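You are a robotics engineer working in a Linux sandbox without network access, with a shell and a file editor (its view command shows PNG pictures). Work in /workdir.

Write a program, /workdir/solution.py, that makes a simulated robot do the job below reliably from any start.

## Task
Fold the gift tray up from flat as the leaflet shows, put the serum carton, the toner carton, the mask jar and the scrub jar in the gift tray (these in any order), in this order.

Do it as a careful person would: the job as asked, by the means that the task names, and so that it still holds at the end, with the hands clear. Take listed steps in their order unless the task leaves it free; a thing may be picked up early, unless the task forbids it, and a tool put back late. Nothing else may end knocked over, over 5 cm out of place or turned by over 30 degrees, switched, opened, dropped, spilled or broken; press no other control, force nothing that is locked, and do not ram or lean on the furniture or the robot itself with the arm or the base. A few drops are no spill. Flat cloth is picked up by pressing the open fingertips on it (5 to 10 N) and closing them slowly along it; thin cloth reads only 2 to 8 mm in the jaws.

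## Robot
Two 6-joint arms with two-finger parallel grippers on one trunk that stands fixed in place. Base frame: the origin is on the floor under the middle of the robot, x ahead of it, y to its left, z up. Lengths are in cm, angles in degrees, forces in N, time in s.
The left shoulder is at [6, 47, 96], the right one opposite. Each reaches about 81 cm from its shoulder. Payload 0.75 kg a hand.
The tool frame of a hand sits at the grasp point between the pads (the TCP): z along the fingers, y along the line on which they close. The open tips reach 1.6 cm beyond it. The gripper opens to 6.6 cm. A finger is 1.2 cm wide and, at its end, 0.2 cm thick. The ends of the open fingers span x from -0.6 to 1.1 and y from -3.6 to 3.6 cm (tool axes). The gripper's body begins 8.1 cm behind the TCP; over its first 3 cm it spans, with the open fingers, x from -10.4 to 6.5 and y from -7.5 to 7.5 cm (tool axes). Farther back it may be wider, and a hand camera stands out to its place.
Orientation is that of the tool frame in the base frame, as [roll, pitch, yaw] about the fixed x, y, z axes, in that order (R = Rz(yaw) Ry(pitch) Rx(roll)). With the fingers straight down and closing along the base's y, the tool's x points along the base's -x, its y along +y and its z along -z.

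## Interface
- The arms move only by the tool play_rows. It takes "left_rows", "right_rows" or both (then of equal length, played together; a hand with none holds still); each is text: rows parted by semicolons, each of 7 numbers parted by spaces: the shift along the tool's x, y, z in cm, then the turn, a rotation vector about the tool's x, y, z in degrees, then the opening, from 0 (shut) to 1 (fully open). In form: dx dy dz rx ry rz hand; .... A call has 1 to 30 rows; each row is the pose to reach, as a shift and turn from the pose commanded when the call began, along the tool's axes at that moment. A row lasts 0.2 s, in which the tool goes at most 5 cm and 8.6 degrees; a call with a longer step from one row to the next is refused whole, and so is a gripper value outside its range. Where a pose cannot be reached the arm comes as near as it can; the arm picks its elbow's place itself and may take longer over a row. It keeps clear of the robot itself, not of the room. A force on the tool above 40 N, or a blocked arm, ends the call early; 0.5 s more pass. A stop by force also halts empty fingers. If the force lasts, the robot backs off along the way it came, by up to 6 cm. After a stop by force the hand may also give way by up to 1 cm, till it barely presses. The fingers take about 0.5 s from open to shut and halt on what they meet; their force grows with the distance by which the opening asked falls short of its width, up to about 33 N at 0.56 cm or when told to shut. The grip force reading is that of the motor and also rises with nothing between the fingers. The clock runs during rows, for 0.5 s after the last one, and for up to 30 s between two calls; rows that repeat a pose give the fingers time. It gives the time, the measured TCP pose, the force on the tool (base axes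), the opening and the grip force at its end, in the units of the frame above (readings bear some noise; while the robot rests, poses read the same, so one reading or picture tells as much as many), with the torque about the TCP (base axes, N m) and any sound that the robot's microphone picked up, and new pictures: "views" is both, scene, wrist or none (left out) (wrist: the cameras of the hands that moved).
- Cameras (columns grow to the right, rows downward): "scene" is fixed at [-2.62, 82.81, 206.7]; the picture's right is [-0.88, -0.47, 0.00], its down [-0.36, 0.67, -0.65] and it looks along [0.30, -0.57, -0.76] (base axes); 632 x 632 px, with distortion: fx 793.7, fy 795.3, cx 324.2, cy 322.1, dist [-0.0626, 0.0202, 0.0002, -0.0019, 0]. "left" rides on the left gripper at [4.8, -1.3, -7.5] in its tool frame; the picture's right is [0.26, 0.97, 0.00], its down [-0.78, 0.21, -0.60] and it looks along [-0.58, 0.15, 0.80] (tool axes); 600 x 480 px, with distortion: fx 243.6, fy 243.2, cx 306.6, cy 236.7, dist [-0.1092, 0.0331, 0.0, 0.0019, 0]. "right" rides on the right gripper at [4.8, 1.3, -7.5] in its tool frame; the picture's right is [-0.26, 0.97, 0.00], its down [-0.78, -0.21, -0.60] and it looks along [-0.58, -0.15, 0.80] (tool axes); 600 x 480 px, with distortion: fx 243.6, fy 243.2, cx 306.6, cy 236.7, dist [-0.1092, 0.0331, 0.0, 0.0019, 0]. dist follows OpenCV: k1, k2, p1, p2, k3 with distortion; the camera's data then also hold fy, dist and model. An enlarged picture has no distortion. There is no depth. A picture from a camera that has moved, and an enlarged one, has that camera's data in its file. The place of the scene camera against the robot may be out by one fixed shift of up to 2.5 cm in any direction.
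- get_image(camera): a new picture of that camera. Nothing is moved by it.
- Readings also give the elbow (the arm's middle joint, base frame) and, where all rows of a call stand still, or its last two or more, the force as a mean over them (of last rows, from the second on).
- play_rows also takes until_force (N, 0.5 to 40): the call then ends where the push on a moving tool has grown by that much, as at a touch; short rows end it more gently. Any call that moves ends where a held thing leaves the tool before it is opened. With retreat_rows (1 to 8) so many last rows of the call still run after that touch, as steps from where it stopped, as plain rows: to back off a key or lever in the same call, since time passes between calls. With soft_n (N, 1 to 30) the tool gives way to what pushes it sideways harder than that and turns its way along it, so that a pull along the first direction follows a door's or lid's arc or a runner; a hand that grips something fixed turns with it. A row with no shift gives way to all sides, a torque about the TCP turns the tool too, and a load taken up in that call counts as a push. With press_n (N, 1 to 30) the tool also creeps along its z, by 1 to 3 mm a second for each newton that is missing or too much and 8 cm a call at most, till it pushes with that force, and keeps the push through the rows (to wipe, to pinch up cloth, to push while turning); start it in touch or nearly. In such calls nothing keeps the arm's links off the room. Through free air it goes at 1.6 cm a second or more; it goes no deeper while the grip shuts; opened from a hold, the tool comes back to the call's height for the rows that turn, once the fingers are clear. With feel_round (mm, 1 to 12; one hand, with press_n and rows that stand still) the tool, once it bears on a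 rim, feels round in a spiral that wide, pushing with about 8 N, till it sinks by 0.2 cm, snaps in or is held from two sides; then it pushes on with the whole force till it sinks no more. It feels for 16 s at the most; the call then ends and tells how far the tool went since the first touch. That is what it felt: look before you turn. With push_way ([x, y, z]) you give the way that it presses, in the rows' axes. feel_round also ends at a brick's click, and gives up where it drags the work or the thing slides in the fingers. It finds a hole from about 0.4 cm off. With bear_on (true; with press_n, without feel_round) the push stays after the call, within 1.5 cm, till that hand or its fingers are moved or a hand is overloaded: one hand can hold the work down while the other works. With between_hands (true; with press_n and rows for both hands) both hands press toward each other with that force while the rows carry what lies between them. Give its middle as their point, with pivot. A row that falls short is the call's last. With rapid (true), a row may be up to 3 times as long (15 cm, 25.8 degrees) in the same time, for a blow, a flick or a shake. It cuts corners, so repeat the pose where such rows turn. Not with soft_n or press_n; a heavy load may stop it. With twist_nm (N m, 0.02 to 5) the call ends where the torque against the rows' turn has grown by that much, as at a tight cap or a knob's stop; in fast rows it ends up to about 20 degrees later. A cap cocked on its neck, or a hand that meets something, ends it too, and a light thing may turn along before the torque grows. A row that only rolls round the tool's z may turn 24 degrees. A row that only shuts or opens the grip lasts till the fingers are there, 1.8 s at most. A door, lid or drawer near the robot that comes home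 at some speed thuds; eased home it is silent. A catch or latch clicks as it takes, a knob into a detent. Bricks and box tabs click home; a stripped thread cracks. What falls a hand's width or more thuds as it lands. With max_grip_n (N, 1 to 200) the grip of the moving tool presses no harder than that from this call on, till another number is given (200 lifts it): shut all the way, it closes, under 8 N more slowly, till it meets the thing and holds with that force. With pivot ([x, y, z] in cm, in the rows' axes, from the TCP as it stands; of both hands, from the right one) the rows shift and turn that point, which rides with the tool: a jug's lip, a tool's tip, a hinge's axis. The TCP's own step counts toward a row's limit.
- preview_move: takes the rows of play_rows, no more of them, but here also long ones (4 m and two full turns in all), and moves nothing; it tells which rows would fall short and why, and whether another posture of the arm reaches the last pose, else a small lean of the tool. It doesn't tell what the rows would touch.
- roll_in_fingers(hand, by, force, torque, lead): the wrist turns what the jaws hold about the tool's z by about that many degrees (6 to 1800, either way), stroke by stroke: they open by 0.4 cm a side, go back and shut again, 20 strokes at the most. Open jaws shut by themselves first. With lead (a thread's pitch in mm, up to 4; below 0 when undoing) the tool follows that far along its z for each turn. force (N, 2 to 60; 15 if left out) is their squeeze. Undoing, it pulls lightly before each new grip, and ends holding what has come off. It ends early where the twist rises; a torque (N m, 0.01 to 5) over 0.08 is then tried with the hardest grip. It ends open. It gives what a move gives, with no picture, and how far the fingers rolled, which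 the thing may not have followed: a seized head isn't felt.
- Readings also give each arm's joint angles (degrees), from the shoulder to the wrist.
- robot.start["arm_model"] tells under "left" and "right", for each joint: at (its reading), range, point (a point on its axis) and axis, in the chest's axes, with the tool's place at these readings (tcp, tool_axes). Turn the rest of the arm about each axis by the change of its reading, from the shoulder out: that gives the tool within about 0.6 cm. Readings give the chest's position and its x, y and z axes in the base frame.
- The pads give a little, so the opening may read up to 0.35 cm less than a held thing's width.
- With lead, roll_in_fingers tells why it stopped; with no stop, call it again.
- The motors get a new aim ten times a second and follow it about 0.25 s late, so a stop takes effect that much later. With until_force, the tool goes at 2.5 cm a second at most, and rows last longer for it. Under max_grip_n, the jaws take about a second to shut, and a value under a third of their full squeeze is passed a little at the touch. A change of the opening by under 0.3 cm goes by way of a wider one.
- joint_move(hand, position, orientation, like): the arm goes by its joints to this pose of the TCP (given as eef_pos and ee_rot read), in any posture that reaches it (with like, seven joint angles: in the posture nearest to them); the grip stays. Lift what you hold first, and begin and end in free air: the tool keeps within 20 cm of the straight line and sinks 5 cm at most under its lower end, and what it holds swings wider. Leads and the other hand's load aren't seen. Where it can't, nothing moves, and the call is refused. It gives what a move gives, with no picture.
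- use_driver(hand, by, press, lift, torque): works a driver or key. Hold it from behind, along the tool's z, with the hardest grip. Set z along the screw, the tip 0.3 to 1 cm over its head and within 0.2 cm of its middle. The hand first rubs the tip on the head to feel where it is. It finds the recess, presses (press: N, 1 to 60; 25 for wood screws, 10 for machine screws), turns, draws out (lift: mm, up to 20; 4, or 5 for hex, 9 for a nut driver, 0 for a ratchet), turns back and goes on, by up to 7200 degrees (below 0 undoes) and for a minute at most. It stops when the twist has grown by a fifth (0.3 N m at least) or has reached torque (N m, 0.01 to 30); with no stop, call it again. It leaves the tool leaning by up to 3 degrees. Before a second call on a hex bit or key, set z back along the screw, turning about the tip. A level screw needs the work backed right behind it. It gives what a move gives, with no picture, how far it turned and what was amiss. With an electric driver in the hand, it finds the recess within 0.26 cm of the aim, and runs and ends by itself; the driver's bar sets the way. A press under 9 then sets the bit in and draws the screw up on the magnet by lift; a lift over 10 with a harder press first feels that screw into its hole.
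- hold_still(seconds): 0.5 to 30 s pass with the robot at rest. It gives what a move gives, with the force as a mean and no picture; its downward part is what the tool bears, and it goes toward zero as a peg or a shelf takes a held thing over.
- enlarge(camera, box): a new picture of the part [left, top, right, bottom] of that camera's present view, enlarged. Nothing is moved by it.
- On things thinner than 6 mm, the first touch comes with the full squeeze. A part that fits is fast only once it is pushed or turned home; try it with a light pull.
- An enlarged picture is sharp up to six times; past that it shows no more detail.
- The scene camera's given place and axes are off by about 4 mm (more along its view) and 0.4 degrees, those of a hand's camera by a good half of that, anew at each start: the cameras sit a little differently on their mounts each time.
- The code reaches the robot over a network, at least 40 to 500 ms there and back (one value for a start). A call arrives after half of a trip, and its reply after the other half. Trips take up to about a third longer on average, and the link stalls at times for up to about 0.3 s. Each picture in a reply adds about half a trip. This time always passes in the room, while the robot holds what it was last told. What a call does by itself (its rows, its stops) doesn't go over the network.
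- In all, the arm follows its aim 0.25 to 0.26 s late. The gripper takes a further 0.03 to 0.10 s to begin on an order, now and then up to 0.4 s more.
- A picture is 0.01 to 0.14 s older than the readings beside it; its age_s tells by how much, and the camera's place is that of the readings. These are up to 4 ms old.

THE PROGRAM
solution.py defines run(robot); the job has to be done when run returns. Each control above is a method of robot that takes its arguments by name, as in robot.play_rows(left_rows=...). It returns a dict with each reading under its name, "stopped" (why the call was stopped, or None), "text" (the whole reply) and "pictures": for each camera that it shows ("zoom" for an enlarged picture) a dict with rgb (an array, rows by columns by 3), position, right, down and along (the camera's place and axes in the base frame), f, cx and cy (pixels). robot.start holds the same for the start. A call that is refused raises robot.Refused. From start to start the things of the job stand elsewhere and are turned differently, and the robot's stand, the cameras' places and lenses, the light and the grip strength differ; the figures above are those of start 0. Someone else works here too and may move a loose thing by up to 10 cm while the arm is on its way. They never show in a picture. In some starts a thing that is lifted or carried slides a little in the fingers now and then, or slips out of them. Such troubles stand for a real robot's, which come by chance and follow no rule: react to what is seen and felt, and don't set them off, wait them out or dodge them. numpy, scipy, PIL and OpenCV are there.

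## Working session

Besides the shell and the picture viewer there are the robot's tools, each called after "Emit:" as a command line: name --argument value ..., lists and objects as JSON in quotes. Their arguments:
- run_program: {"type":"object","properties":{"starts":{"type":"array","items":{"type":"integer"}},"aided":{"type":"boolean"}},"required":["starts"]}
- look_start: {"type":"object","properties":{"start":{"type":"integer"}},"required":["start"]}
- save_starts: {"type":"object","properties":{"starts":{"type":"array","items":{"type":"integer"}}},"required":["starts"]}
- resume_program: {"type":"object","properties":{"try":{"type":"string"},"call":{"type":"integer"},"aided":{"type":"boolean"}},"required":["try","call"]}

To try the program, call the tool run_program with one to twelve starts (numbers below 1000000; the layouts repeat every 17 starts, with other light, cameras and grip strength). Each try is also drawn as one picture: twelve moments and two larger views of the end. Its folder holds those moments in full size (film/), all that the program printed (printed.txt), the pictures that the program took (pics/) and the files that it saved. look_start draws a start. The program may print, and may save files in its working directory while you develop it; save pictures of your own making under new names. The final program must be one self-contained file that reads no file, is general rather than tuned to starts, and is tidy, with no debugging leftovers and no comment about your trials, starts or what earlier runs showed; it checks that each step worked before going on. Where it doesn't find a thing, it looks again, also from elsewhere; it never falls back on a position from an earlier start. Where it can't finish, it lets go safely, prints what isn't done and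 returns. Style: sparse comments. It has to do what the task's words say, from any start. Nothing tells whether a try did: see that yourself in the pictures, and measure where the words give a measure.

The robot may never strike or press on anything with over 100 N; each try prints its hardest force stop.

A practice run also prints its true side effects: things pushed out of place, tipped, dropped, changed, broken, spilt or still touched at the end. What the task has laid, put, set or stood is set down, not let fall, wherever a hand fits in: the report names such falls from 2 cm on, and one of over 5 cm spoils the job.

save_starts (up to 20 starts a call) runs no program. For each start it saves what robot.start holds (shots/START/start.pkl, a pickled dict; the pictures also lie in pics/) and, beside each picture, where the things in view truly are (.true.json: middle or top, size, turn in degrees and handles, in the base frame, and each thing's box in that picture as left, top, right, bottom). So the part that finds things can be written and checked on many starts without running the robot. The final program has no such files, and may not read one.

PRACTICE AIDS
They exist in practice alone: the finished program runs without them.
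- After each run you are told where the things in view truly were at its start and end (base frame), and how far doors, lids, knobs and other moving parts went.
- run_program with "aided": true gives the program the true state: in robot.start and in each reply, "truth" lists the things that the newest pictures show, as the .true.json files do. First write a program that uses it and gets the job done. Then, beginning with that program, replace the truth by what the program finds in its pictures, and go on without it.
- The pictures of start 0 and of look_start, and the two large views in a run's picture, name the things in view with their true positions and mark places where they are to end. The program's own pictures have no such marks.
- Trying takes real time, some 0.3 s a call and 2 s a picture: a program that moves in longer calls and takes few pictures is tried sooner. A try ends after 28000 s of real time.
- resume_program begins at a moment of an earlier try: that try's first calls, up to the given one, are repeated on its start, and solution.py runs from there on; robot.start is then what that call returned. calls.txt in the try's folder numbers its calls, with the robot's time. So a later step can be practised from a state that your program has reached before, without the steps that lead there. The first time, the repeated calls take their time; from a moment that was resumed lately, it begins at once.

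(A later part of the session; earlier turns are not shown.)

```bash
cd /workdir; cat src/d_pack.py src/f_job.py dev/dbg.py
```

```text
# ---------------------------------------------------------------- moving the goods

CARRY, HOVER = 7.0, 4.5


class Grip:
    """A hand's posture at a thing. Pitch is about the closing line and stays the same while the thing is held."""

    def __init__(self, centre, azimuth, pitch, roll):
        self.centre, self.azimuth, self.pitch, self.roll = centre, azimuth, pitch, roll
        self.rise = max(0.55, 0.2 + abs(roll) / 22)

    def way(self, height, gap, rows=1):
        frame = Rz(self.azimuth) @ Rx(self.roll)
        p = self.centre + frame @ UP * (self.rise + min(height, HOVER)) + UP * max(0, height - HOVER)
        return Way(p, frame @ Ry(self.pitch) @ DOWN, gap, rows=rows)


class Packer:
    def obstacles(self, but=None):
        things = [thing for thing in self.goods if thing is not but and thing.centre is not None]
        return things + (self.tray.walls() if self.tray.angle['wall', FRONT] > 45 else [])

    def room(self, ways, things=None):
        """How near the hand comes to anything at the waypoints."""
        things = self.goods if things is None else things
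        points = np.vstack([hand_points(way.p, way.R, way.gap) for way in ways])
        low = min((way.p + BODY @ way.R.T)[:, 2].min() for way in ways) - self.tray.origin[2] - 1
        points = points[points[:, 2] < self.tray.origin[2] + 8]
        return min([thing.distance(points).min() for thing in things if thing.centre is not None and len(points)] + [3, low])

    def best_grip(self, side, thing, centre, azimuths, pitch, rolls, gap):
        """The most upright grip at this place that the hand reaches with room to spare, and its cost."""
        hand, best, things = self.rig.hands[side], (np.inf, None), self.obstacles(thing)
        for roll in rolls:
            for azimuth, cost in azimuths:
                cost += abs(roll) / 4
                grip = Grip(centre, azimuth, pitch, roll)
                ways = [grip.way(height, gap) for height in (CARRY + 2, HOVER, 2, 0)]
                if cost >= best[0] or not hand.arm.spans(ways[0]) or not hand.arm.spans(ways[-1]):
                    continue
                cost += 12 * max(0, 0.9 - self.room(ways, things))
                if cost < best[0] and hand.reaches([ways[0], ways[-1]]):
                    best = cost, grip
        return best

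    def plan_transfer(self, thing, places):
        """The hand and its grips to take a thing to the cheapest of the places, given as (centre, yaw, cost)."""
        best = np.inf, None
        turns = range(0, 360, 20) if thing.round else (0, 180)
        for side in SIDES:
            for pitch in (0, -10, 10, -20, 20, -28, 28, -35, 35, -42, 42):
                cost = abs(pitch) / 12
                if cost >= best[0]:
                    continue
                more, pick = self.best_grip(side, thing, thing.centre, [(thing.yaw + a, abs(sin((thing.yaw + a) / 2))) for a in turns],
                                            pitch, [0] if thing.round else [0, -7, 7, -14, 14, -21, 21, -28, 28], OPEN)
                for centre, yaw, extra in places:
                    if cost + more + extra >= best[0]:
                        continue
                    last, put = self.best_grip(side, thing, centre, [(yaw + a, abs(sin((yaw + a - pick.azimuth) / 2))) for a in turns],
                                               pitch, [0, -6, 6, -12, 12], thing.size[1] + 1)
                    if cost + more + extra + last < best[0]:
                        best = cost + more + extra + last, (side, pick, put)
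        return best

    def route(self, side, way):
        """Waypoints to a pose by even turns of the joints, without sinking on the way."""
        hand = self.rig.hands[side]
        q, z, ways = hand.solve(way.p, way.R), hand.pose(hand.goal)[0][2], []
        parts = int(np.abs(q - hand.goal).max() / 20) + 1
        for f in np.arange(1, parts + 1) / parts:
            p, R = hand.pose(hand.goal + (q - hand.goal) * f)
            ways.append(Way([*p[:2], max(p[2], z + (way.p[2] - z) * f)], R, way.gap))
        return ways

    def travel(self, side, way, **options):
        self.go(side, self.route(side, way), 3, **options)

    def stand_by(self, side):
        self.travel(side, Way([36, side * 38, self.tray.origin[2] + 22], Rz(-side * 45) @ DOWN, OPEN))

    def approach(self, thing, places):
        """Brings a hand over a thing, following it if it has been moved; returns the hand and its two grips."""
        for _ in range(4):
            plan = self.plan_transfer(thing, places)[1]
            if not plan:
                raise Trouble(f'there is no way to move the {thing.name}')
            side, pick, put = plan
            was = thing.moved(thing.centre, thing.yaw)
            self.stand_by(-side)
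            self.travel(side, pick.way(CARRY + 2, OPEN))
            self.go(side, [pick.way(HOVER, OPEN)])
            self.inspect(side, thing)
            swing = 0 if thing.round else (thing.yaw - was.yaw + 90) % 180 - 90
            if np.linalg.norm(thing.centre - was.centre) < 2 and abs(swing) < 12:
                pick.centre, pick.azimuth, put.rise = thing.centre, pick.azimuth + swing, pick.rise
                return side, pick, put
            self.go(side, [pick.way(CARRY + 2, OPEN)])
        raise Trouble(f'the {thing.name} keeps moving')

    def set_down(self, side, grip):
        hand = self.rig.hands[side]
        self.travel(side, grip.way(CARRY, 0), carrying=True)
        self.go(side, [grip.way(HOVER, 0), grip.way(3, 0)], 1.2, carrying=True)
        if hand.force[2] > 15:
            raise Trouble('something lies where the load is to go')
        self.go(side, [grip.way(-0.2, 0)], 0.6, carrying=True)
        gap = hand.width + 1.1
        self.go(side, [grip.way(-0.2, gap), grip.way(-0.2, gap, 3), grip.way(HOVER, gap), grip.way(CARRY + 2, gap)], 1.5)

    def transfer(self, thing, places):
        """Takes a thing to one of the places and sets it down there, or else back where it was."""
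        thing.seen = False
        side, pick, put = self.approach(thing, places)
        hand, thing.seen = self.rig.hands[side], False
        self.go(side, [pick.way(HOVER - 0.5, OPEN), pick.way(0, OPEN)], 1.2)
        self.go(side, [pick.way(0, 0, 5), pick.way(0, 0, 2)])
        if not -0.6 < hand.width - thing.size[1] < 0.9:
            self.go(side, [pick.way(0, OPEN, 3)])
            raise Trouble(f'the {thing.name} is not in the jaws')
        try:
            self.go(side, [pick.way(HOVER, 0), pick.way(CARRY, 0)], 1.5, carrying=True)
            self.set_down(side, put)
        except Trouble:
            if hand.laden():
                self.let_go(side, CARRY + 1)
                self.set_down(side, pick)
            raise
        thing.centre, thing.yaw = put.centre, put.azimuth

    def in_the_way(self, thing, pull, margin=0):
        """Whether a thing lies where the card or the fingers will go, the blank being drawn forward by pull."""
        u, v, _ = np.array([self.local(p) for p in thing.outline()]).T
        zones = ((-16, 17, 13), (-14, 14.5, 20.5), (-8.5, 10, 25.5), (-4.5, 6.5, 29))
        if pull:
            zones = [(front - pull, back - pull, half) for front, back, half in zones] + [(-12.5, 12.5, 19), (-8, 11, 25)]
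        return any(((u > front - margin) & (u < back + margin) & (abs(v) < half + margin)).any() for front, back, half in zones)

    def park(self, thing, pull):
        """Moves a thing to a free place on the board that the folding leaves alone."""
        places, others = [], self.obstacles(thing)
        for u, v, yaw in grid(np.arange(-14, 16.1, 1.5), np.arange(-33, 33.1, 1.5), (0,) if thing.round else (0, 45, 90, 135)):
            centre = self.board.centre + Rz(self.board.yaw) @ [u, v, (BOARD[2] + thing.size[2]) / 2]
            there = thing.moved(centre, self.board.yaw + yaw)
            if abs(v) < 15 or centre[0] < 29 or self.in_the_way(there, pull, 1.2):
                continue
            space = min([5] + [other.distance(there.outline()).min() for other in others])
            if space > 2.5:
                places.append((centre, there.yaw, np.linalg.norm(centre - thing.centre) / 12 + max(0, centre[0] - 52) / 4 + 5 - space))
        self.transfer(thing, sorted(places, key=lambda place: place[2])[:12])

    def pack(self, thing):
        if not thing.seen:
            raise Trouble(f'the {thing.name} is not to be seen')
        spots = [(-2.5, 0), (3.3, 0)] if thing.round else [(0.4, 7.3), (0.4, -7.3)]
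        places = [thing.moved(self.at(u, v, CARD + thing.size[2] / 2), self.tray.yaw) for u, v in spots]
        packed = [other for other in self.goods if other is not thing and self.tray.holds(other)]
        self.transfer(thing, [(place.centre, place.yaw, 0) for place in places
                              if all(other.distance(place.centre[None])[0] > 1 for other in packed)])


# ---------------------------------------------------------------- the job

class Job(Eyes, Folder, Packer):
    def __init__(self, robot):
        self.rig = Rig(robot)
        self.goods = [Thing('serum carton', CARTON), Thing('toner carton', CARTON), Thing('mask jar', JAR), Thing('scrub jar', JAR)]
        self.tray = self.board = self.home = None
        self.colours, self.errors = {}, {}
        self.outcomes, self.seated, self.sprung, self.tries = [], set(), Counter(), Counter()

    def pull_needed(self):
        """A far blank is drawn so far that its edge overhangs the board's, but no farther than its base lies safe."""
        ahead = (Rz(-self.board.yaw) @ (self.board.centre - self.tray.origin))[0]
        pull = min(max(self.tray.origin[0] - 39.7, 6.85 - ahead), 12 - ahead)
        return pull if self.tray.origin[0] > 42.5 and pull > 1.5 else 0

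    def chores(self, stuck):
        """What helps the folding along but is not asked for."""
        tray = self.tray
        flat = self.lies_flat(FRONT)
        pull = self.pull_needed() if flat else 0
        for thing in self.goods:
            if thing.seen and not tray.closed(LEFT if self.local(thing.centre)[1] > 0 else RIGHT):
                if self.in_the_way(thing, pull, 0 if flat else -1.5):
                    yield f'clear the {thing.name} away', partial(self.park, thing, pull)
        if pull:
            yield 'draw the blank near', partial(self.pull, pull)
        if flat or self.home is None:
            self.home = Tray([np.clip(tray.origin[0], 39.5, 42.3), *tray.origin[1:]], 0)
        astray = max(np.linalg.norm(tray.origin - self.home.origin) / 4, abs(tray.yaw) / 10)
        if min(tray.angle[hinge] for hinge in WALLS) > 65 and astray > (0.4 if stuck else 1) and not any(map(tray.holds, self.goods)):
            yield 'slide the tray back', partial(self.drag, self.home)

    def folds(self):
        tray, names = self.tray, {FRONT: 'front', BACK: 'back'}
        for wall in FRONT, BACK:
            if tray.angle['wall', wall] < 65:
                yield f'raise the {names[wall]} wall', partial(self.fold_wall, wall)
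        for _, side, wall in EARS:
            if tray.angle['ear', side, wall] < 68 and tray.angle['outer', side] < 33:
                yield f'fold in the {SIDES[side]} {names[wall]} ear', partial(self.fold_ear, side, wall)
        for side in RIGHT, LEFT:
            if not tray.closed(side):
                yield f'close the {SIDES[side]} end', partial(self.fold_end, side)

    def tabs(self):
        """An end wall can look closed while only friction holds it; each of its tabs clicks as it takes."""
        for side in filter(self.tray.closed, SIDES):
            if side not in self.seated:
                yield f'seat the {SIDES[side]} tabs', partial(self.seat_tabs, side)
            if self.rig.hands[side].clicks < 2:
                yield f'latch the {SIDES[side]} tabs', partial(self.fold_end, side)

    def loads(self):
        """The jars go in first, side by side in the middle, and the one from the farther side first."""
        def order(thing):
            return not thing.round, thing.centre is None or self.local(thing.centre)[1] * self.tray.origin[1] > 0

        for thing in sorted(self.goods, key=order):
            if not (thing.seen and self.tray.holds(thing)):
                yield f'put the {thing.name} in the tray', partial(self.pack, thing)

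    def next_step(self, stuck):
        """The first step that has tries left. Nothing is packed while a fold is missing."""
        needed = list(self.folds())[:1] or list(self.loads())
        steps = [step for step in needed if self.tries[step[0]] < 6]
        first = [step for step in (*self.chores(stuck), *self.tabs()) if self.tries[step[0]] < 3]
        return (first + steps)[0] if steps else None

    def back_off(self):
        """Lets go of whatever the hands have, setting a load down first, and lifts them clear."""
        for side in sorted(SIDES, key=lambda side: -self.rig.hands[side].p[2]):
            hand = self.rig.hands[side]
            for nearer in 0, 2, -2:
                try:
                    p, R = hand.pose(hand.goal)
                    while hand.laden() and hand.force[2] < 10 and p[2] > self.tray.origin[2] + 1:
                        p = p - 0.8 * UP
                        self.go(side, [Way(p, R, 0)])
                    gap, inward = min(OPEN, hand.width + 1.2), hand.arm.point[1] - p
                    above = p + nearer * inward / np.linalg.norm(inward) + max(0, self.tray.origin[2] + 13 - p[2]) * UP
                    self.go(side, [Way(p, R, gap, rows=3), Way(above, R, gap)], 1.5, max_grip_n=200)
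                    break
                except Trouble as trouble:
                    print(trouble)

    def work(self):
        self.find_blank()
        stuck, failures = False, 0
        while failures < 25:
            try:
                self.survey(self.look())
                step = self.next_step(stuck)
                if step is None:
                    return
                self.tries[step[0]] += 1
                step[1]()
                stuck = False
            except Trouble as trouble:
                print(trouble)
                stuck, failures = True, failures + 1
                self.back_off()


def run(robot):
    job = Job(robot)
    try:
        job.work()
    except (Trouble, GiveUp) as trouble:
        print(trouble)
        job.back_off()
    left = [name for name, _ in (*job.folds(), *job.tabs(), *job.loads())]
    print('Not done: ' + '; '.join(left) if left else 'The tray is folded and packed.')

# ======== development wrapper
import pickle,sys,builtins,traceback
np.set_printoptions(precision=1, suppress=True, linewidth=200)
def log(*a):
    with open('log.txt','a') as f: builtins.print(*a,file=f)
def print(*a):
    log('!!',*a); builtins.print(*[str(x)[:110] for x in a])
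KEYS={'front wall':('wall',-1),'back wall':('wall',1)}
for s,n in SIDES.items():
    KEYS.update({n+' front ear':('ear',s,-1),n+' back ear':('ear',s,1),n+' outer wall':('outer',s),n+' wall top':('top',s),n+' inner wall':('inner',s)})
SHORT={k:''.join(w[0] for w in n.split()) for n,k in KEYS.items()}
_Rig=Rig
class Rig(_Rig):
    def __init__(S,robot):
        _Rig.__init__(S,robot); S.truth={}; S.n=0; S.t=0; S.pics=[]
    def call(S,control,**a):
        r=_Rig.call(S,control,**a); S.n+=1; S.t=r.get('time',S.t)
        for t in r.get('truth') or []: S.truth[t['name']]=t
        for l in r['text'].split('\n'):
            if not re.match(r'(time|left|right|chest|stops so far|taken|[0-9.]+ times|$)',l) or 'short' in l or 'reach' in l: log('   >>',l[:200])
        return r
    def ang(S):
        if 'gift tray' not in S.truth: return ''
        T=S.truth['gift tray']
        return ' '.join(f"{''.join(w[0] for w in n.split()[2:])}={t['now']:.0f}" for n,t in sorted(S.truth.items()) if abs(t.get('now',0))>1.5)+f" T{T['centre'][0]},{T['centre'][1]},{T['yaw']+90:.0f}"
    def move(S,ways,step=3.5,**o):
        f=sys._getframe(1)
        while f.f_code.co_name in('go','travel'): f=f.f_back
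        try: return _Rig.move(S,ways,step,**o)
        finally:
            if f.f_code.co_name not in ('look_from','stand_by'):
              for s in ways:
                H=S.hands[s]
                log(f'[{S.n}] {f.f_code.co_name} {H.name[0]} {S.job.local(H.tip(-1))}{S.job.local(H.tip(1)) if H.width>0.3 else ""} w{H.width:.2f} e{H.p-H.arm.pose(H.goal)[0]} o{H.offset[2]:.1f} F{H.force.round()} q5={H.q[4]:.0f}',S.ang())
_View=View
class View(_View):
    def __init__(S,picture,*a):
        _View.__init__(S,picture,*a); S.args=({**picture,'rgb':cv2.imencode('.png',picture['rgb'])[1]},*a)
_follow=follow_tray; _locate=locate; K=[0]
def dump(views,**k):
    K[0]+=1; pickle.dump(dict(views=[(v.args,v.error) for v in views],**k),open(f'v{K[0]:03d}.pkl','wb')); return K[0]
def follow_tray(views,tray,outcomes,held=False):
    t,w=_follow(views,tray,outcomes,held)
    k=dump(views,was=tray.vector(),outcomes=outcomes,held=held,tray=t.vector(),truth=JOB.rig.truth)
    log(f'LOOK v{k} t={JOB.rig.t:.0f} {t.vector()[:4]} w={w:.3f}',' '.join(f'{SHORT[h]}={t.angle[h]:.0f}' for h in HINGES if abs(t.angle[h])>3),'|',JOB.rig.ang())
    return t,w
def locate(views,thing,centres,yaws,level):
    f,sc=_locate(views,thing,centres,yaws,level); t=JOB.rig.truth.get(thing.name)
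    k=dump(views,name=thing.name,size=thing.size,found=(f.centre,f.yaw),centres=centres) if len(views)==1 or sc<0.5 else ''
    log(f'SPOT v{k} {thing.name} n={len(views)} {f.centre} {f.yaw:.0f} s={sc:.2f}',(t['centre'],t['yaw']) if t else '')
    return f,sc
_Job=Job
class Job(_Job):
    def __init__(S,robot):
        global JOB
        _Job.__init__(S,robot); S.rig.job=JOB=S
    def calibrate(S):
        ok=_Job.calibrate(S); log('CAL',ok,S.tray.vector()[:4],*S.errors.values(),S.rig.ang()); return ok
    def next_step(S,stuck):
        s=_Job.next_step(S,stuck)
        if s: log('STEP',s[0],S.tries[s[0]]+1)
        return s
    def work(S):
        try: _Job.work(S)
        except (Trouble,GiveUp): raise
        except Exception: log(traceback.format_exc()); builtins.print(traceback.format_exc()[-400:])
        builtins.print('retried:',{k:v for k,v in S.tries.items() if v>1+('end' in k or 'front wall' in k)})
```

```bash
cd /workdir; cat src/e_see.py
```

```text
# ---------------------------------------------------------------- seeing

# Tints are log R/G and log B/G, counted from those of the blue board; the third number is a tolerance.
PINK = np.array([0.48, -0.12])
COLOURS = {'board': (0, 0, 0.1), 'serum carton': (-0.11, -0.38, 0.13), 'toner carton': (0.3, 0.08, 0.11),
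           'mask jar': (0.19, -0.22, 0.06), 'scrub jar': (0.31, -0.85, 0.3)}
SPREAD = np.array([3, 3, 0.02, 6] + [{'wall': 10, 'ear': 10, 'outer': 12, 'top': 4, 'inner': 6}[hinge[0]] for hinge in HINGES])


def tints(rgb):
    image = cv2.GaussianBlur(rgb.astype(np.float32), (0, 0), 1) + 4
    return np.log(image[..., ::2] / image[..., 1:2]), image.mean(axis=2)


def board_colour(rgb):
    """The tint and brightness of the board, found as the partner of the card's tint."""
    tint, light = tints(rgb)
    lit = light > 30
    counts = cv2.GaussianBlur(np.histogram2d(*tint[lit].T, bins=80, range=[(-0.8, 0.8)] * 2)[0], (0, 0), 1.5)
    pairs = counts[:56, 6:] * counts[24:, :-6]
    guess = 0.02 * np.add(np.unravel_index(pairs.argmax(), pairs.shape), (0, 6)) - 0.79
    board = lit & (np.linalg.norm(tint - guess, axis=2) < 0.1)
    return np.median(tint[board], axis=0), np.median(light[board])


def pick(image, pixels, outside=0):
    x, y = np.moveaxis(np.round(np.clip(pixels, -9, 9999)).astype(int), -1, 0)
    inside = (x >= 0) & (y >= 0) & (x < image.shape[1]) & (y < image.shape[0])
    return np.where(inside, image[y * inside, x * inside], outside)


def border(mask, beside, count=350):
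    """Pixels on the border between a mask and what lies beside it, with their outward normals."""
    soft = cv2.GaussianBlur(mask.astype(np.float32), (0, 0), 2)
    y, x = np.nonzero(mask & ~cv2.erode(mask.astype(np.uint8), np.ones((3, 3))).astype(bool))
    normals = -np.c_[cv2.Sobel(soft, -1, 1, 0)[y, x], cv2.Sobel(soft, -1, 0, 1)[y, x]]
    normals /= np.linalg.norm(normals, axis=1, keepdims=True) + 1e-6
    pixels = np.c_[x, y] + 0.4 * normals
    good = np.nonzero(pick(beside, pixels + 4 * normals, False) & pick(beside, pixels + 6 * normals, False))[0]
    good = good[::len(good) // count + 1]
    return pixels[good], normals[good]


class View:
    """A picture and its camera. The camera's error is a turn about the pivot and a shift; slack is how unsure it is."""

    def __init__(self, picture, board, pivot, error, slack):
        self.position, self.pivot = np.array(picture['position']), pivot
        self.axes = np.array([picture['right'], picture['down'], picture['along']])
        self.f = np.array([picture['f'], picture.get('fy', picture['f'])])
        self.middle = np.array([picture['cx'], picture['cy']])
        self.dist = np.array(picture.get('dist', np.zeros(5)))
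        self.prior = self.error = np.array(error, float)
        self.slack = np.repeat(slack, 3)
        tint, light = tints(picture['rgb'])
        self.tint, self.light, self.unlike = tint - board[0], light / board[1], {}
        self.rgb = picture['rgb'].astype(np.float32) + 8
        pink, aside = np.moveaxis(self.tint @ np.array([PINK, PINK[::-1] * [-1, 1]]).T / (PINK @ PINK), -1, 0)
        self.card = (pink > 0.68) & (abs(aside) < 0.32) & (self.light > 0.42)
        self.clear = ((pink < 0.2) & (self.light > 0.42)) | ((pink < 0.55) & (self.light > 0.95))
        self.border = border(self.card, self.clear)
        self.patches = cv2.connectedComponents(self.card.astype(np.uint8))[1]

    def pose(self, error=None):
        error = self.error if error is None else error
        Q = rotation(error[:3])
        return self.pivot + Q @ (self.position - self.pivot) + error[3:], self.axes @ Q.T

    def project(self, points, error=None):
        position, axes = self.pose(error)
        x, y, z = np.moveaxis((points - position) @ axes.T, -1, 0)
        x, y = x / np.maximum(z, 1), y / np.maximum(z, 1)
        k1, k2, p1, p2 = self.dist[:4]
        r = x * x + y * y
        k = 1 + k1 * r + k2 * r * r + 2 * (p1 * y + p2 * x)
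        return self.middle + self.f * np.stack([x * k + p2 * r, y * k + p1 * r], axis=-1)

    def off_colour(self, name, points):
        """How far the picture at these points is from a thing's colour, in tolerances; nan where it is too dark to tell."""
        if name not in self.unlike:
            off = np.linalg.norm(cv2.GaussianBlur(self.tint, (0, 0), 1) - COLOURS[name][:2], axis=2) / COLOURS[name][2]
            self.unlike[name] = np.where(self.light > 0.45, off, np.nan)
        return pick(self.unlike[name], self.project(points), np.nan)

    def paint(self, polygons):
        mask = np.zeros(self.light.shape, np.uint8)
        for polygon in polygons:
            cv2.fillPoly(mask, [np.round(np.clip(polygon, -3000, 3000) * 4).astype(np.int32)], 1, shift=2)
        return mask.astype(bool)


def rim_spots():
    """Spots round the rim of every panel: their panels' numbers and their places on them."""
    rims = []
    for shape in SHAPES:
        edges = zip(shape, np.roll(shape, -1, axis=0))
        rims.append(np.vstack([np.linspace(a, b, int(np.linalg.norm(b - a) / 0.5) + 1, endpoint=False) for a, b in edges]))
    return np.concatenate([[number] * len(rim) for number, rim in enumerate(rims)]), np.vstack(rims)


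RIM_PANELS, RIM_SPOTS = rim_spots()
RIM_RINGS = [np.nonzero(RIM_PANELS == number)[0] for number in range(len(SHAPES))]


def outline(view, points):
    """Of the rim's points, those on the card's outline in a view: their numbers, pixels and outward normals."""
    pixels = view.project(points)
    normals = np.zeros_like(pixels)
    for ring in RIM_RINGS:
        along = np.roll(pixels[ring], -1, axis=0) - pixels[ring]
        across = along[:, ::-1] * [1, -1]
        normals[ring] = across * np.sign((across * pixels[ring]).sum()) / (np.linalg.norm(along, axis=1, keepdims=True) + 1e-6)
    covered = view.paint(pixels[ring] for ring in RIM_RINGS)
    free = np.nonzero(~pick(covered, pixels + 2.5 * normals, True))[0]
    return free, pixels[free], normals[free]


def fit_tray(views, guess, spread, blur=14):
    """Bends and shifts the tray, and corrects the cameras, until its outline lies on the card's in all views."""
    def rim(vector):
        return Tray.of(vector).place(RIM_PANELS, RIM_SPOTS)

    size = len(spread)
    prior = np.concatenate([guess.vector()] + [view.prior for view in views])
    slack = np.concatenate([spread] + [view.slack for view in views])
    state = prior.copy()
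    for blur in np.geomspace(blur, 2, 12):
        points = rim(state[:size])
        nudged = [rim(state[:size] + step) for step in 0.05 * np.eye(size)]
        H, g = np.diag(slack ** -2.0), (prior - state) / slack ** 2
        for at, view in zip(range(size, len(state), 6), views):
            view.error, (seen, seen_normals) = state[at:at + 6].copy(), view.border
            numbers, pixels, normals = outline(view, points)
            if len(numbers) == 0 or len(seen) == 0:
                continue
            distance, nearest = cKDTree(np.c_[pixels, 2 * blur * normals]).query(np.c_[seen, 2 * blur * seen_normals])
            numbers, pixels, normals = numbers[nearest], pixels[nearest], normals[nearest]
            moved = [view.project(other[numbers]) for other in nudged]
            moved += [view.project(points[numbers], view.error + step) for step in 0.05 * np.eye(6)]
            J = np.zeros((len(seen), len(state)))
            J[:, [*range(size), *range(at, at + 6)]] = ((np.array(moved) - pixels) * normals).sum(axis=2).T / 0.05
            miss = ((seen - pixels) * normals).sum(axis=1)
            weight = (distance < 3 * blur + 3) / (1 + (miss / blur) ** 2) ** 2 / (4 + blur) ** 2
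            H, g = H + J.T * weight @ J, g + J.T @ (weight * miss)
        state += np.linalg.solve(H, g)
    return Tray.of(state[:size])


def misfit(views, tray):
    """The share of the card's area in the views that the tray's outline gets wrong."""
    points, wrong, total = tray.place(RIM_PANELS, RIM_SPOTS), 1000, 1000
    inside = tray.origin + grid((-7, 7), (-12, 12), (5,))[[0, 1, 3, 2]] @ tray.axes.T
    for view in views:
        pixels = view.project(points)
        model = view.paint(pixels[ring] for ring in RIM_RINGS)
        stray = view.card & ~model & (np.bincount(view.patches[model], minlength=view.patches.max() + 1) > 200)[view.patches]
        missing = model & view.clear
        if tray.closed(LEFT) and tray.closed(RIGHT):
            missing &= ~view.paint([view.project(inside)])
        wrong += cv2.erode((stray | missing).astype(np.uint8), np.ones((3, 3))).sum()
        total += (model & view.card).sum()
    return wrong / total


def search_tray(views, tray, reach=14, heights=(0,)):
    """The place nearby at which most of the tray, bent as it is, lies on card in the views."""
    spots = tray.place(RIM_PANELS, RIM_SPOTS)[::8] - tray.origin
    origins = tray.origin + grid(*[np.arange(-reach, reach + 1, 1.4)] * 2, heights)
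    swings = np.arange(-36, 37, 6)
    scores = np.array([sum(pick(view.card * 1 - view.clear, view.project(origins[:, None] + spots @ Rz(swing).T)).sum(axis=1)
                           for view in views) for swing in swings])
    i, j = np.unravel_index(scores.argmax(), scores.shape)
    return Tray(origins[j], tray.yaw + swings[i], tray.angle)


def other_shapes():
    """Ways in which one part of the tray may be bent."""
    shapes = [{hinge: angle} for hinge in WALLS for angle in range(0, 91, 15)] + [raised(FRONT), raised(BACK)]
    shapes += [{ear: angle} for ear in EARS for angle in (-40, -20, 0, 25, 90)]
    return shapes + flap_shapes(LEFT) + flap_shapes(RIGHT)


def follow_tray(views, tray, outcomes, held=False):
    """The tray as the views show it, and its misfit, given where it was and how it may have been bent since."""
    def fitted(start):
        found = fit_tray(views, start, SPREAD * np.r_[[0.05 if held else 1] * 4, np.ones(len(HINGES))]).settled()
        return misfit(views, found), found, [view.error for view in views]

    guesses = [tray.bent(angles) for angles in (*outcomes, {})]
    fits = [fitted(guess) for guess in guesses]
    if not held and min(fit[0] for fit in fits) > 0.03:
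        fits += [fitted(search_tray(views, guess)) for guess in guesses]
    wrong, tray, errors = fits[np.argmin([fit[0] for fit in fits] + 0.0005 * np.arange(len(fits)))]
    for _ in range(0 if held else 4):
        for view, error in zip(views, errors):
            view.error = error
        other = min(map(tray.bent, other_shapes()), key=lambda other: misfit(views, other))
        if misfit(views, other) > wrong - 0.004:
            break
        wrong, tray, errors = fitted(other)
    for ear in EARS:
        if not held and tray.angle['wall', ear[2]] > 65 and tray.angle[ear] > 12 and tray.angle['outer', ear[1]] < 33:
            angle, contrast = ear_angle(views, tray, ear)
            if contrast > 0.09:
                tray.angle[ear] = angle
    return tray, wrong


def ear_angle(views, tray, ear):
    """The angle at which the ear's cut edge, with the light and dark dots of its flutes, shows best, and how well."""
    angles, spots = np.arange(-60, 131, 2.5), np.linspace((0.8, 4.73), (4.1, 4.52), 34)
    edges = np.array([tray.bent({ear: angle}).place(1 + HINGES.index(ear), spots) for angle in angles])
    score = 0
    for view in views:
        light = np.log(pick(view.rgb[..., 1], view.project(edges), 1))
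        score += np.median(abs(light[:, 3:] - light[:, :-3]), axis=1) / len(views)
    score = np.convolve(score, np.ones(3) / 3, 'same')
    return angles[score.argmax()], score.max()


def match(view, thing, centres, yaw, margins):
    """For each centre, the share of the thing's outline at which its colour ends; a glancing view counts less."""
    spots, normals = (part @ Rz(yaw).T for part in thing.rim())
    spots, half, score = centres[:, None] + spots, UP * thing.size[2] / 2, 0
    facing = ((view.pose()[0] - spots) * normals).sum(axis=2) > 0
    for margin in margins:
        ends = []
        for rim in spots + half, spots - half:
            inside, outside = (view.off_colour(thing.name, rim + sign * margin * normals) for sign in (-1, 1))
            ends.append(np.nan_to_num(np.clip(2 * (outside - inside), 0, 1) * np.clip(3 - 2 * inside, 0, 1)))
        score += np.maximum(ends[0], ends[1] * facing).mean(axis=1) / len(margins)
    sight = view.position - centres
    return score * np.interp(sight[:, 2] / np.linalg.norm(sight, axis=1), [0.45, 0.68], [0.3, 1])


def locate(views, thing, centres, yaws, level):
    """The thing as it best fits the views, starting from these centres, and its score in the best view.
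    level gives the height of what a thing stands on."""
    def best(centres, yaws, margins):
        scores = np.array([[match(view, thing, centres, yaw, margins) for view in views] for yaw in yaws])
        total = (scores ** 2).sum(axis=1)
        i, j = np.unravel_index(total.argmax(), total.shape)
        return thing.moved(centres[j], yaws[i]), scores[i, :, j].max()

    top = centres + UP * thing.size[2] / 2
    centres = centres[np.any([view.off_colour(thing.name, top) < 1.5 for view in views], axis=0) | (thing.name == 'board')]
    if len(centres) == 0:
        return thing, 0
    found, score = best(centres, [0] if thing.round else yaws, [1])
    for step, swing, margins in (0.35, 4, [0.5, 1]), (0.12, 1.5, [0.2, 0.45, 0.8]):
        middle = np.r_[found.centre[:2], level(found) + thing.size[2] / 2]
        offsets = step * np.arange(-3, 4)
        turns = [0] if thing.round else swing * 10 / max(thing.size) * np.arange(-2, 3)
        found, score = best(middle + grid(offsets, offsets, [0]), found.yaw + np.array(turns), margins)
    return found, score


def sharpen(view, thing):
    """The thing shifted so that the rim of its top also lies on sharp edges, which a gleam on it has not."""
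    image = np.log(cv2.GaussianBlur(view.rgb, (0, 0), 1))
    slope = np.hypot(cv2.Sobel(image, -1, 1, 0), cv2.Sobel(image, -1, 0, 1)).max(axis=2)
    edges = cv2.GaussianBlur(np.minimum(slope / 0.35, 1), (0, 0), 1.5)
    top, height = thing.rim()[0] + UP * thing.size[2] / 2, thing.centre[2]
    for step, count, margins in (0.2, 11, [0.3, 0.7]), (0.1, 3, [0.15, 0.3, 0.6]):
        offsets, few = step * np.arange(-count, count + 1), step * np.arange(-4, 5)
        centres = thing.centre + grid(offsets, offsets, few if thing.round else [0])
        yaws = [0] if thing.round else thing.yaw + 15 * few
        scores = np.array([match(view, thing, centres, yaw, margins) - 0.08 * (centres[:, 2] - height) ** 2
                           + 0.7 * pick(edges, view.project(centres[:, None] + top @ Rz(yaw).T)).mean(axis=1) for yaw in yaws])
        i, j = np.unravel_index(scores.argmax(), scores.shape)
        thing = thing.moved(centres[j], yaws[i])
    return np.r_[thing.centre[:2], height], thing.yaw


class Eyes:
    def view(self, camera, around=None, half=28, slack=None):
        """A new picture of a hand's camera, or of the scene camera enlarged round a place."""
        if camera == SCENE:
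            wide = self.rig.robot.start['pictures']['scene']
            x, y, z = np.array([wide['right'], wide['down'], wide['along']]) @ (around - wide['position'])
            size = np.array(wide['rgb'].shape[1::-1]) - 1
            middle = np.clip([wide['cx'] + wide['f'] * x / z, wide['cy'] + wide['f'] * y / z], 0, size)
            box = np.clip([middle - wide['f'] * half / z, middle + wide['f'] * half / z], 0, size)
            picture = self.rig.call('enlarge', camera='scene', box=box.astype(int).ravel().tolist())['pictures']['zoom']
            pivot, slack = np.array(picture['position']), slack or (0.1, 0.15)
        else:
            picture = self.rig.call('get_image', camera=SIDES[camera])['pictures'][SIDES[camera]]
            pivot, slack = self.rig.hands[camera].p, slack or (0.5, 0.15)
        if camera not in self.colours:
            self.colours[camera] = board_colour(picture['rgb'])
        return View(picture, self.colours[camera], pivot, self.errors.get(camera, np.zeros(6)), slack)

    def look_from(self, u=0, v=17, z=20, lean=10, spin=90):
        ways = {side: self.tip(min(u, 50 - self.tray.origin[0]), side * v, z, self.posture(side, lean, 0, spin), OPEN) for side in SIDES}
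        self.rig.move({side: self.route(side, way) for side, way in ways.items()})
        if self.rig.adrift:
            self.rig.adrift = False
            for side, way in ways.items():
                self.rig.jump(side, way)
            self.rig.move({side: [way] for side, way in ways.items()})

    def calibrate(self):
        """Finds the flat blank and, from its outline, how the cameras truly stand; tells whether that worked."""
        self.look_from()
        views = [self.view(SCENE, self.tray.origin, 34, (0.4, 1.3))] + [self.view(side, slack=(3, 0.35)) for side in (LEFT, RIGHT)]
        for view, sag in zip(views, (0, 0.3, 0.3)):
            view.prior = np.r_[0, 0, 0, -sag * UP]
        tray = fit_tray(views, search_tray(views, self.tray, 16, (-3, 0, 3)), np.r_[3, 3, 2, 6, np.full(len(HINGES), 0.1)], 28)
        if misfit(views, tray) > 0.07:
            return False
        self.tray, self.errors = tray, {camera: view.error for camera, view in zip((SCENE, LEFT, RIGHT), views)}
        for side, hand in self.rig.hands.items():
            hand.skew = rotation(self.errors[side][:3])
        return True

    def find_blank(self):
        ahead = np.array(self.rig.robot.start['chest position']) + [44, 0, -21]
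        for shift in (0, 0, 0), (0, 14, 0), (0, -14, 0), (8, 0, 4):
            self.tray, self.colours = Tray(ahead + shift, 0), {}
            if self.calibrate() and self.calibrate():
                return
        raise GiveUp('the blank is not to be seen')

    def look(self):
        """Brings the tray's place and creases up to date; returns the views."""
        for pose in (), (3, 22, 23, 5), (-3, 14, 22, 15):
            self.look_from(*pose)
            views = [self.view(SCENE, self.at(0, 0, 2)), self.view(LEFT), self.view(RIGHT)]
            tray, wrong = follow_tray(views, self.tray, self.outcomes)
            if wrong < 0.09:
                self.tray, self.outcomes = tray, []
                return views
        raise GiveUp('the tray is not to be made out')

    def peek(self, side):
        """Looks at one end flap while the other hand holds the tray."""
        self.go(side, [self.tip(0, side * 19, 16, self.posture(side, 15, 0, 0), OPEN)])
        views = [self.view(SCENE, self.at(0, 0, 2)), self.view(side, slack=(0.8, 0.25))]
        self.tray = follow_tray(views, self.tray, flap_shapes(side)[1:], held=True)[0]

    def level(self, thing):
        """The height of what a thing stands on: the tray's base, the board or the table."""
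        if self.tray.holds(thing):
            return self.tray.origin[2] + CARD
        beside = self.board.distance(thing.outline() * [1, 1, 0] + self.board.centre * UP) > 0
        return self.tray.origin[2] - BOARD[2] * beside.mean()

    def spot(self, views, thing, around, reach, least):
        """Looks for a thing in the views, within reach of a place, and notes where it is."""
        centres = around * [1, 1, 0] + grid(*[np.arange(-r, r + 1) for r in reach], [self.tray.origin[2] + thing.size[2] / 2])
        found, score = locate(views, thing, centres, np.arange(0, 180, 15), self.level)
        thing.seen = score > least
        if thing.seen:
            thing.centre, thing.yaw = found.centre, found.yaw

    def survey(self, views):
        """Finds the goods whose places are in doubt, from as many places as it takes."""
        for thing in self.goods:
            if not thing.seen and thing.centre is not None:
                self.spot(views, thing, thing.centre, (3, 3), 0.4)
        poses = (2, 36, 22, 0), (-6, 30, 21, 0, 0), (8, 30, 21, 0, 0), (0, 42, 24, 0, 30), (0, 14, 22, 5, 30)
        for pose, least in zip(poses, (0.62, 0.62, 0.58, 0.5, 0.38)):
            missing = [thing for thing in self.goods if not thing.seen]
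            if not missing:
                break
            self.look_from(*pose)
            views = views + [view for side in SIDES for view in (self.view(SCENE, self.at(2, side * 26, 0)), self.view(side))]
            if self.board is None:
                centres = self.tray.origin + grid(range(-12, 13), range(-12, 13), [-BOARD[2] / 2])
                self.board = locate(views, Thing('board', BOARD), centres, range(-12, 13, 3), lambda _: self.tray.origin[2] - BOARD[2])[0]
            for thing in missing:
                self.spot(views, thing, self.board.centre, (23, 56), least)

    def inspect(self, side, thing):
        """Finds a thing anew from just above it, as the hand's readings count places."""
        view = self.view(side)
        view.error = view.error * [1, 1, 1, 0, 0, 1]
        self.spot([view], thing, thing.centre, (12, 12), 0.52 if thing.round else 0.4)
        if not thing.seen:
            thing.centre = None
            raise Trouble(f'the {thing.name} is not where it was')
        thing.centre, thing.yaw = sharpen(view, thing)
```

```bash
cd /workdir; W=200 ./lg 078_start113 'STEP|SPOT|!!|CAL' | tail -90; ls runs/078_start113 | head -80
```

```text
CAL True [41.3 -5.7 74.8 2.1] [0.1 0 0 -0.3 2 -0.2] [-0.5 0.5 1 0 -0.2 -0.3] [2 -0.2 3 0 0.1 -0.4] T40.8,-5.7,2
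CAL True [41.3 -6 74.9 2.1] [0.1 0 -0 -0.3 1.8 -0.1] [-0.5 0.5 1 0 -0.2 -0.3] [1.8 0 3 0 0.2 -0.4] T40.8,-5.7,2
SPOT v board n=7 [43.3 -6 74.5] 1 s=0.57 
SPOT v serum carton n=7 [58.5 13.5 76.5] 62 s=0.79 ([58.0, 13.9, 76.5], 62.0)
SPOT v toner carton n=7 [55.8 -31.5 76.6] 173 s=0.79 ([55.7, -31.3, 76.5], 173.0)
SPOT v mask jar n=7 [62.7 -36.5 76.3] 0 s=0.56 ([30.9, 31.0, 76.5], 8.0)
SPOT v scrub jar n=7 [45.3 -34.3 76.9] 0 s=0.84 ([44.9, -34.0, 76.8], -128.0)
SPOT v mask jar n=11 [65 -27.2 76.1] 0 s=0.67 ([30.9, 31.0, 76.5], 8.0)
STEP clear the serum carton away 1
SPOT v2 serum carton n=1 [58 13.4 76.5] 62 s=0.72 ([58.0, 13.9, 76.5], 62.0)
SPOT v4 serum carton n=3 [51 26.6 76.6] 46 s=0.19 ([50.9, 27.4, 76.5], 47.0)
SPOT v serum carton n=7 [51.5 27.2 76.5] 48 s=0.78 ([50.9, 27.4, 76.5], 47.0)
STEP clear the toner carton away 1
SPOT v5 toner carton n=1 [55.1 -31.6 76.6] -6 s=0.73 ([55.7, -31.3, 76.5], 173.0)
SPOT v7 toner carton n=3 [54.5 -39 76.5] 49 s=0.29 ([54.2, -38.6, 76.5], -133.0)
SPOT v toner carton n=7 [54.6 -38.8 76.5] 46 s=0.81 ([54.2, -38.6, 76.5], -133.0)
STEP clear the scrub jar away 1
SPOT v8 scrub jar n=1 [44.6 -34 76.9] 0 s=0.76 ([44.9, -34.0, 76.8], -128.0)
SPOT v10 scrub jar n=3 [42.5 -39.1 76.9] 0 s=0.33 ([42.3, -39.2, 76.8], -127.0)
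SPOT v scrub jar n=7 [42.7 -39.5 76.9] 0 s=0.90 ([42.3, -39.2, 76.8], -127.0)
STEP raise the front wall 1
STEP raise the front wall 2
STEP raise the back wall 1
STEP fold in the right front ear 1
STEP fold in the right back ear 1
STEP fold in the left front ear 1
STEP fold in the left back ear 1
STEP slide the tray back 1
STEP fold in the left back ear 2
STEP close the right end 1
STEP close the right end 2
STEP seat the right tabs 1
STEP close the left end 1
STEP close the left end 2
STEP seat the left tabs 1
STEP put the mask jar in the tray 1
SPOT v29 mask jar n=1 [62.3 -26.2 76.4] 0 s=0.56 ([31.0, 31.2, 76.5], 9.0)
SPOT v30 mask jar n=1 [65.5 -26.8 76.1] 0 s=0.46 ([31.0, 31.2, 76.5], 9.0)
!! the mask jar is not where it was
SPOT v mask jar n=7 [19.8 -8.5 76.1] 0 s=0.51 ([31.0, 31.2, 76.5], 9.0)
SPOT v mask jar n=11 [65.2 -27.3 76.1] 0 s=0.63 ([31.0, 31.2, 76.5], 9.0)
STEP put the mask jar in the tray 2
SPOT v32 mask jar n=1 [62.9 -26.7 76.3] 0 s=0.56 ([31.0, 31.2, 76.5], 9.0)
SPOT v33 mask jar n=1 [65 -27.1 76.1] 0 s=0.44 ([31.0, 31.2, 76.5], 9.0)
!! the mask jar is not where it was
SPOT v35 mask jar n=7 [19.9 -9.9 76.1] 0 s=0.50 ([31.0, 31.2, 76.5], 9.0)
SPOT v mask jar n=11 [65.2 -27.3 76.1] 0 s=0.62 ([31.0, 31.2, 76.5], 9.0)
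SPOT v mask jar n=15 [66.1 -27.5 76.1] 0 s=0.59 ([31.0, 31.2, 76.5], 9.0)
STEP put the mask jar in the tray 3
SPOT v36 mask jar n=1 [63.5 -26.4 76.2] 0 s=0.56 ([31.0, 31.2, 76.5], 9.0)
SPOT v37 mask jar n=1 [62.4 -26.4 76.4] 0 s=0.58 ([31.0, 31.2, 76.5], 9.0)
!! the mask jar is not in the jaws
SPOT v mask jar n=3 [66.2 -27.1 76.1] 0 s=0.56 ([31.0, 31.2, 76.5], 9.0)
STEP put the mask jar in the tray 4
SPOT v39 mask jar n=1 [62.4 -30.5 76.4] 0 s=0.45 ([31.0, 31.2, 76.5], 9.0)
!! the mask jar is not where it was
SPOT v mask jar n=7 [63.2 -37.1 76.2] 0 s=0.51 ([31.0, 31.2, 76.5], 9.0)
SPOT v mask jar n=11 [19.7 -8.9 76.1] 0 s=0.52 ([31.0, 31.2, 76.5], 9.0)
SPOT v mask jar n=15 [19.7 -8.9 76.1] 0 s=0.52 ([31.0, 31.2, 76.5], 9.0)
SPOT v mask jar n=19 [19.7 -8.6 76.1] 0 s=0.53 ([31.0, 31.2, 76.5], 9.0)
STEP put the mask jar in the tray 5
!! there is no way to move the mask jar
SPOT v mask jar n=3 [19.7 -9.3 76.1] 0 s=0.55 ([31.0, 31.2, 76.5], 9.0)
STEP put the mask jar in the tray 6
!! there is no way to move the mask jar
SPOT v mask jar n=3 [19.5 -10 76.1] 0 s=0.53 ([31.0, 31.2, 76.5], 9.0)
STEP put the scrub jar in the tray 1
SPOT v43 scrub jar n=1 [42 -39.1 76.9] 0 s=0.96 ([42.4, -39.2, 76.8], -127.0)
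SPOT v scrub jar n=3 [40 -7.1 77.2] 0 s=0.95 ([39.6, -6.7, 77.1], -124.0)
STEP put the serum carton in the tray 1
SPOT v45 serum carton n=1 [50.5 27.2 76.5] 46 s=0.73 ([51.0, 27.4, 76.5], 47.0)
SPOT v serum carton n=3 [42.7 0.8 76.9] 1 s=0.68 ([42.3, 1.2, 76.8], 2.0)
STEP put the toner carton in the tray 1
SPOT v47 toner carton n=1 [54.4 -39.1 76.5] 46 s=0.82 ([54.3, -38.6, 76.5], -133.0)
SPOT v toner carton n=3 [43.2 -14.1 76.9] 1 s=0.81 ([42.9, -14.0, 76.8], -178.0)
!! Not done: put the mask jar in the tray
calls.txt
film
film.png
log.txt
pics
printed.txt
solution.py
v001.pkl
v002.pkl
v003.pkl
v004.pkl
v005.pkl
v006.pkl
v007.pkl
v008.pkl
v009.pkl
v010.pkl
v011.pkl
v012.pkl
v013.pkl
v014.pkl
v015.pkl
v016.pkl
v017.pkl
v018.pkl
v019.pkl
v020.pkl
v021.pkl
v022.pkl
v023.pkl
v024.pkl
v025.pkl
v026.pkl
v027.pkl
v028.pkl
v029.pkl
v030.pkl
v031.pkl
v032.pkl
v033.pkl
v034.pkl
v035.pkl
v036.pkl
v037.pkl
v038.pkl
v039.pkl
v040.pkl
v041.pkl
v042.pkl
v043.pkl
v044.pkl
v045.pkl
v046.pkl
v047.pkl
v048.pkl
```

```bash
cd /workdir; ls runs/078_start113/pics | head -30; ls runs/078_start113/pics | wc -l;  cat dev/pt.py; ls shots
```

```text
000_left.json
000_left.png
000_right.json
000_right.png
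000_scene.json
000_scene.png
006_zoom.json
006_zoom.png
007_left.json
007_left.png
008_right.json
008_right.png
011_zoom.json
011_zoom.png
012_left.json
012_left.png
013_right.json
013_right.png
015_zoom.json
015_zoom.png
016_left.json
016_left.png
017_right.json
017_right.png
020_zoom.json
020_zoom.png
021_left.json
021_left.png
022_zoom.json
022_zoom.png
338
# perception test helpers
import pickle,glob,sys,time
exec(''.join(open(f'/workdir/src/{n}.py').read() for n in ('a_kin','b_model','e_see')))
np.set_printoptions(precision=1, suppress=True, linewidth=220)
KEYS={'front wall':('wall',-1),'back wall':('wall',1)}
for s,n in SIDES.items():
    KEYS.update({n+' front ear':('ear',s,-1),n+' back ear':('ear',s,1),n+' outer wall':('outer',s),n+' wall top':('top',s),n+' inner wall':('inner',s)})
def true_tray(tr):
    T=tr['gift tray']; t=Tray([*T['centre'][:2],74.8],T['yaw']+90)
    for n,k in KEYS.items(): t.angle[k]=tr.get('gift tray '+n,{}).get('now',0)
    return t
def load(f): return pickle.load(open(f,'rb'))
def draw(view,rgb,tray=None,cls=False):
    im=(255*(rgb/255)**0.7).astype(np.uint8)
    if cls:
        im=im//2; im[view.card]+=np.uint8([120,0,0]); im[view.clear]+=np.uint8([0,0,120])
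        for p in border(view.card,view.clear)[0]: im[int(p[1]),int(p[0])]=255
    if tray is not None:
        px=view.project(tray.place(RIM_PANELS,RIM_SPOTS))
        for r in RIM_RINGS: cv2.polylines(im,[np.round(np.clip(px[r],-3000,3000)).astype(np.int32)],True,(0,255,0),1)
    return im
def sheet(ims,W,C,out='/tmp/m.png'):
    L=[]
    for im in ims:
        h=int(W*.8); s=min(W/im.shape[1],h/im.shape[0]); im=cv2.resize(im,None,fx=s,fy=s,interpolation=cv2.INTER_AREA)
        L.append(np.pad(im,((0,h-im.shape[0]),(0,W-im.shape[1]),(0,0))))
    while len(L)%C: L.append(L[0]*0)
    cv2.imwrite(out,np.vstack([np.hstack(L[i:i+C]) for i in range(0,len(L),C)])[:,:,::-1])
RUNS=sorted(f[:-8] for f in glob.glob('/workdir/runs/0[56][369]*/g00.pkl'))
NAMES=('serum carton','toner carton','mask jar','scrub jar')
def calibrate(r):
    d=load(r+'/g00.pkl'); B={k:board_colour(p['rgb']) for k,p in d['pics'].items()}
    V=views_of(d,B,{k:np.zeros(6) for k in B})
    fit_tray(V,true_tray(d['truth']),np.r_[.01,.01,.01,.01,[.1]*12],25)
    return B,{k:v.error for k,v in zip(d['pics'],V)}
def views_of(d,B,E,slack=((0.4,1.5),(3,0.6))):
    return [View(p,B[k],d['hands'][k][0] if k!='scene' else p['position'],E[k],slack[k!='scene']) for k,p in d['pics'].items()]
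def true_thing(tr,n):
    t=tr[n]; return Thing(n,t['size'],np.array(t['centre']),t['yaw'])
def vload(f):
    d=load(f); V=[]
    for args,err in d['views']:
        p={**args[0],'rgb':cv2.imdecode(args[0]['rgb'],1)}
        v=View(p,*args[1:]); v.error=np.array(err); V.append(v)
    return d,V
def show_thing(v,th,im=None,col=(0,255,0)):
    im=(255*((v.rgb-8)/255)**0.7).astype(np.uint8) if im is None else im
    for s in (-1,1):
        pts=th.centre+(th.rim()[0] if th.round else np.array([(-1,-1,0),(1,-1,0),(1,1,0),(-1,1,0)])*th.size/2)@Rz(th.yaw).T+s*UP*th.size[2]/2
        cv2.polylines(im,[np.round(np.clip(v.project(pts),-3000,3000)).astype(np.int32)],True,col,1)
    return im
0
1
10
11
12
13
14
15
16
2
3
4
5
6
7
8
9
```

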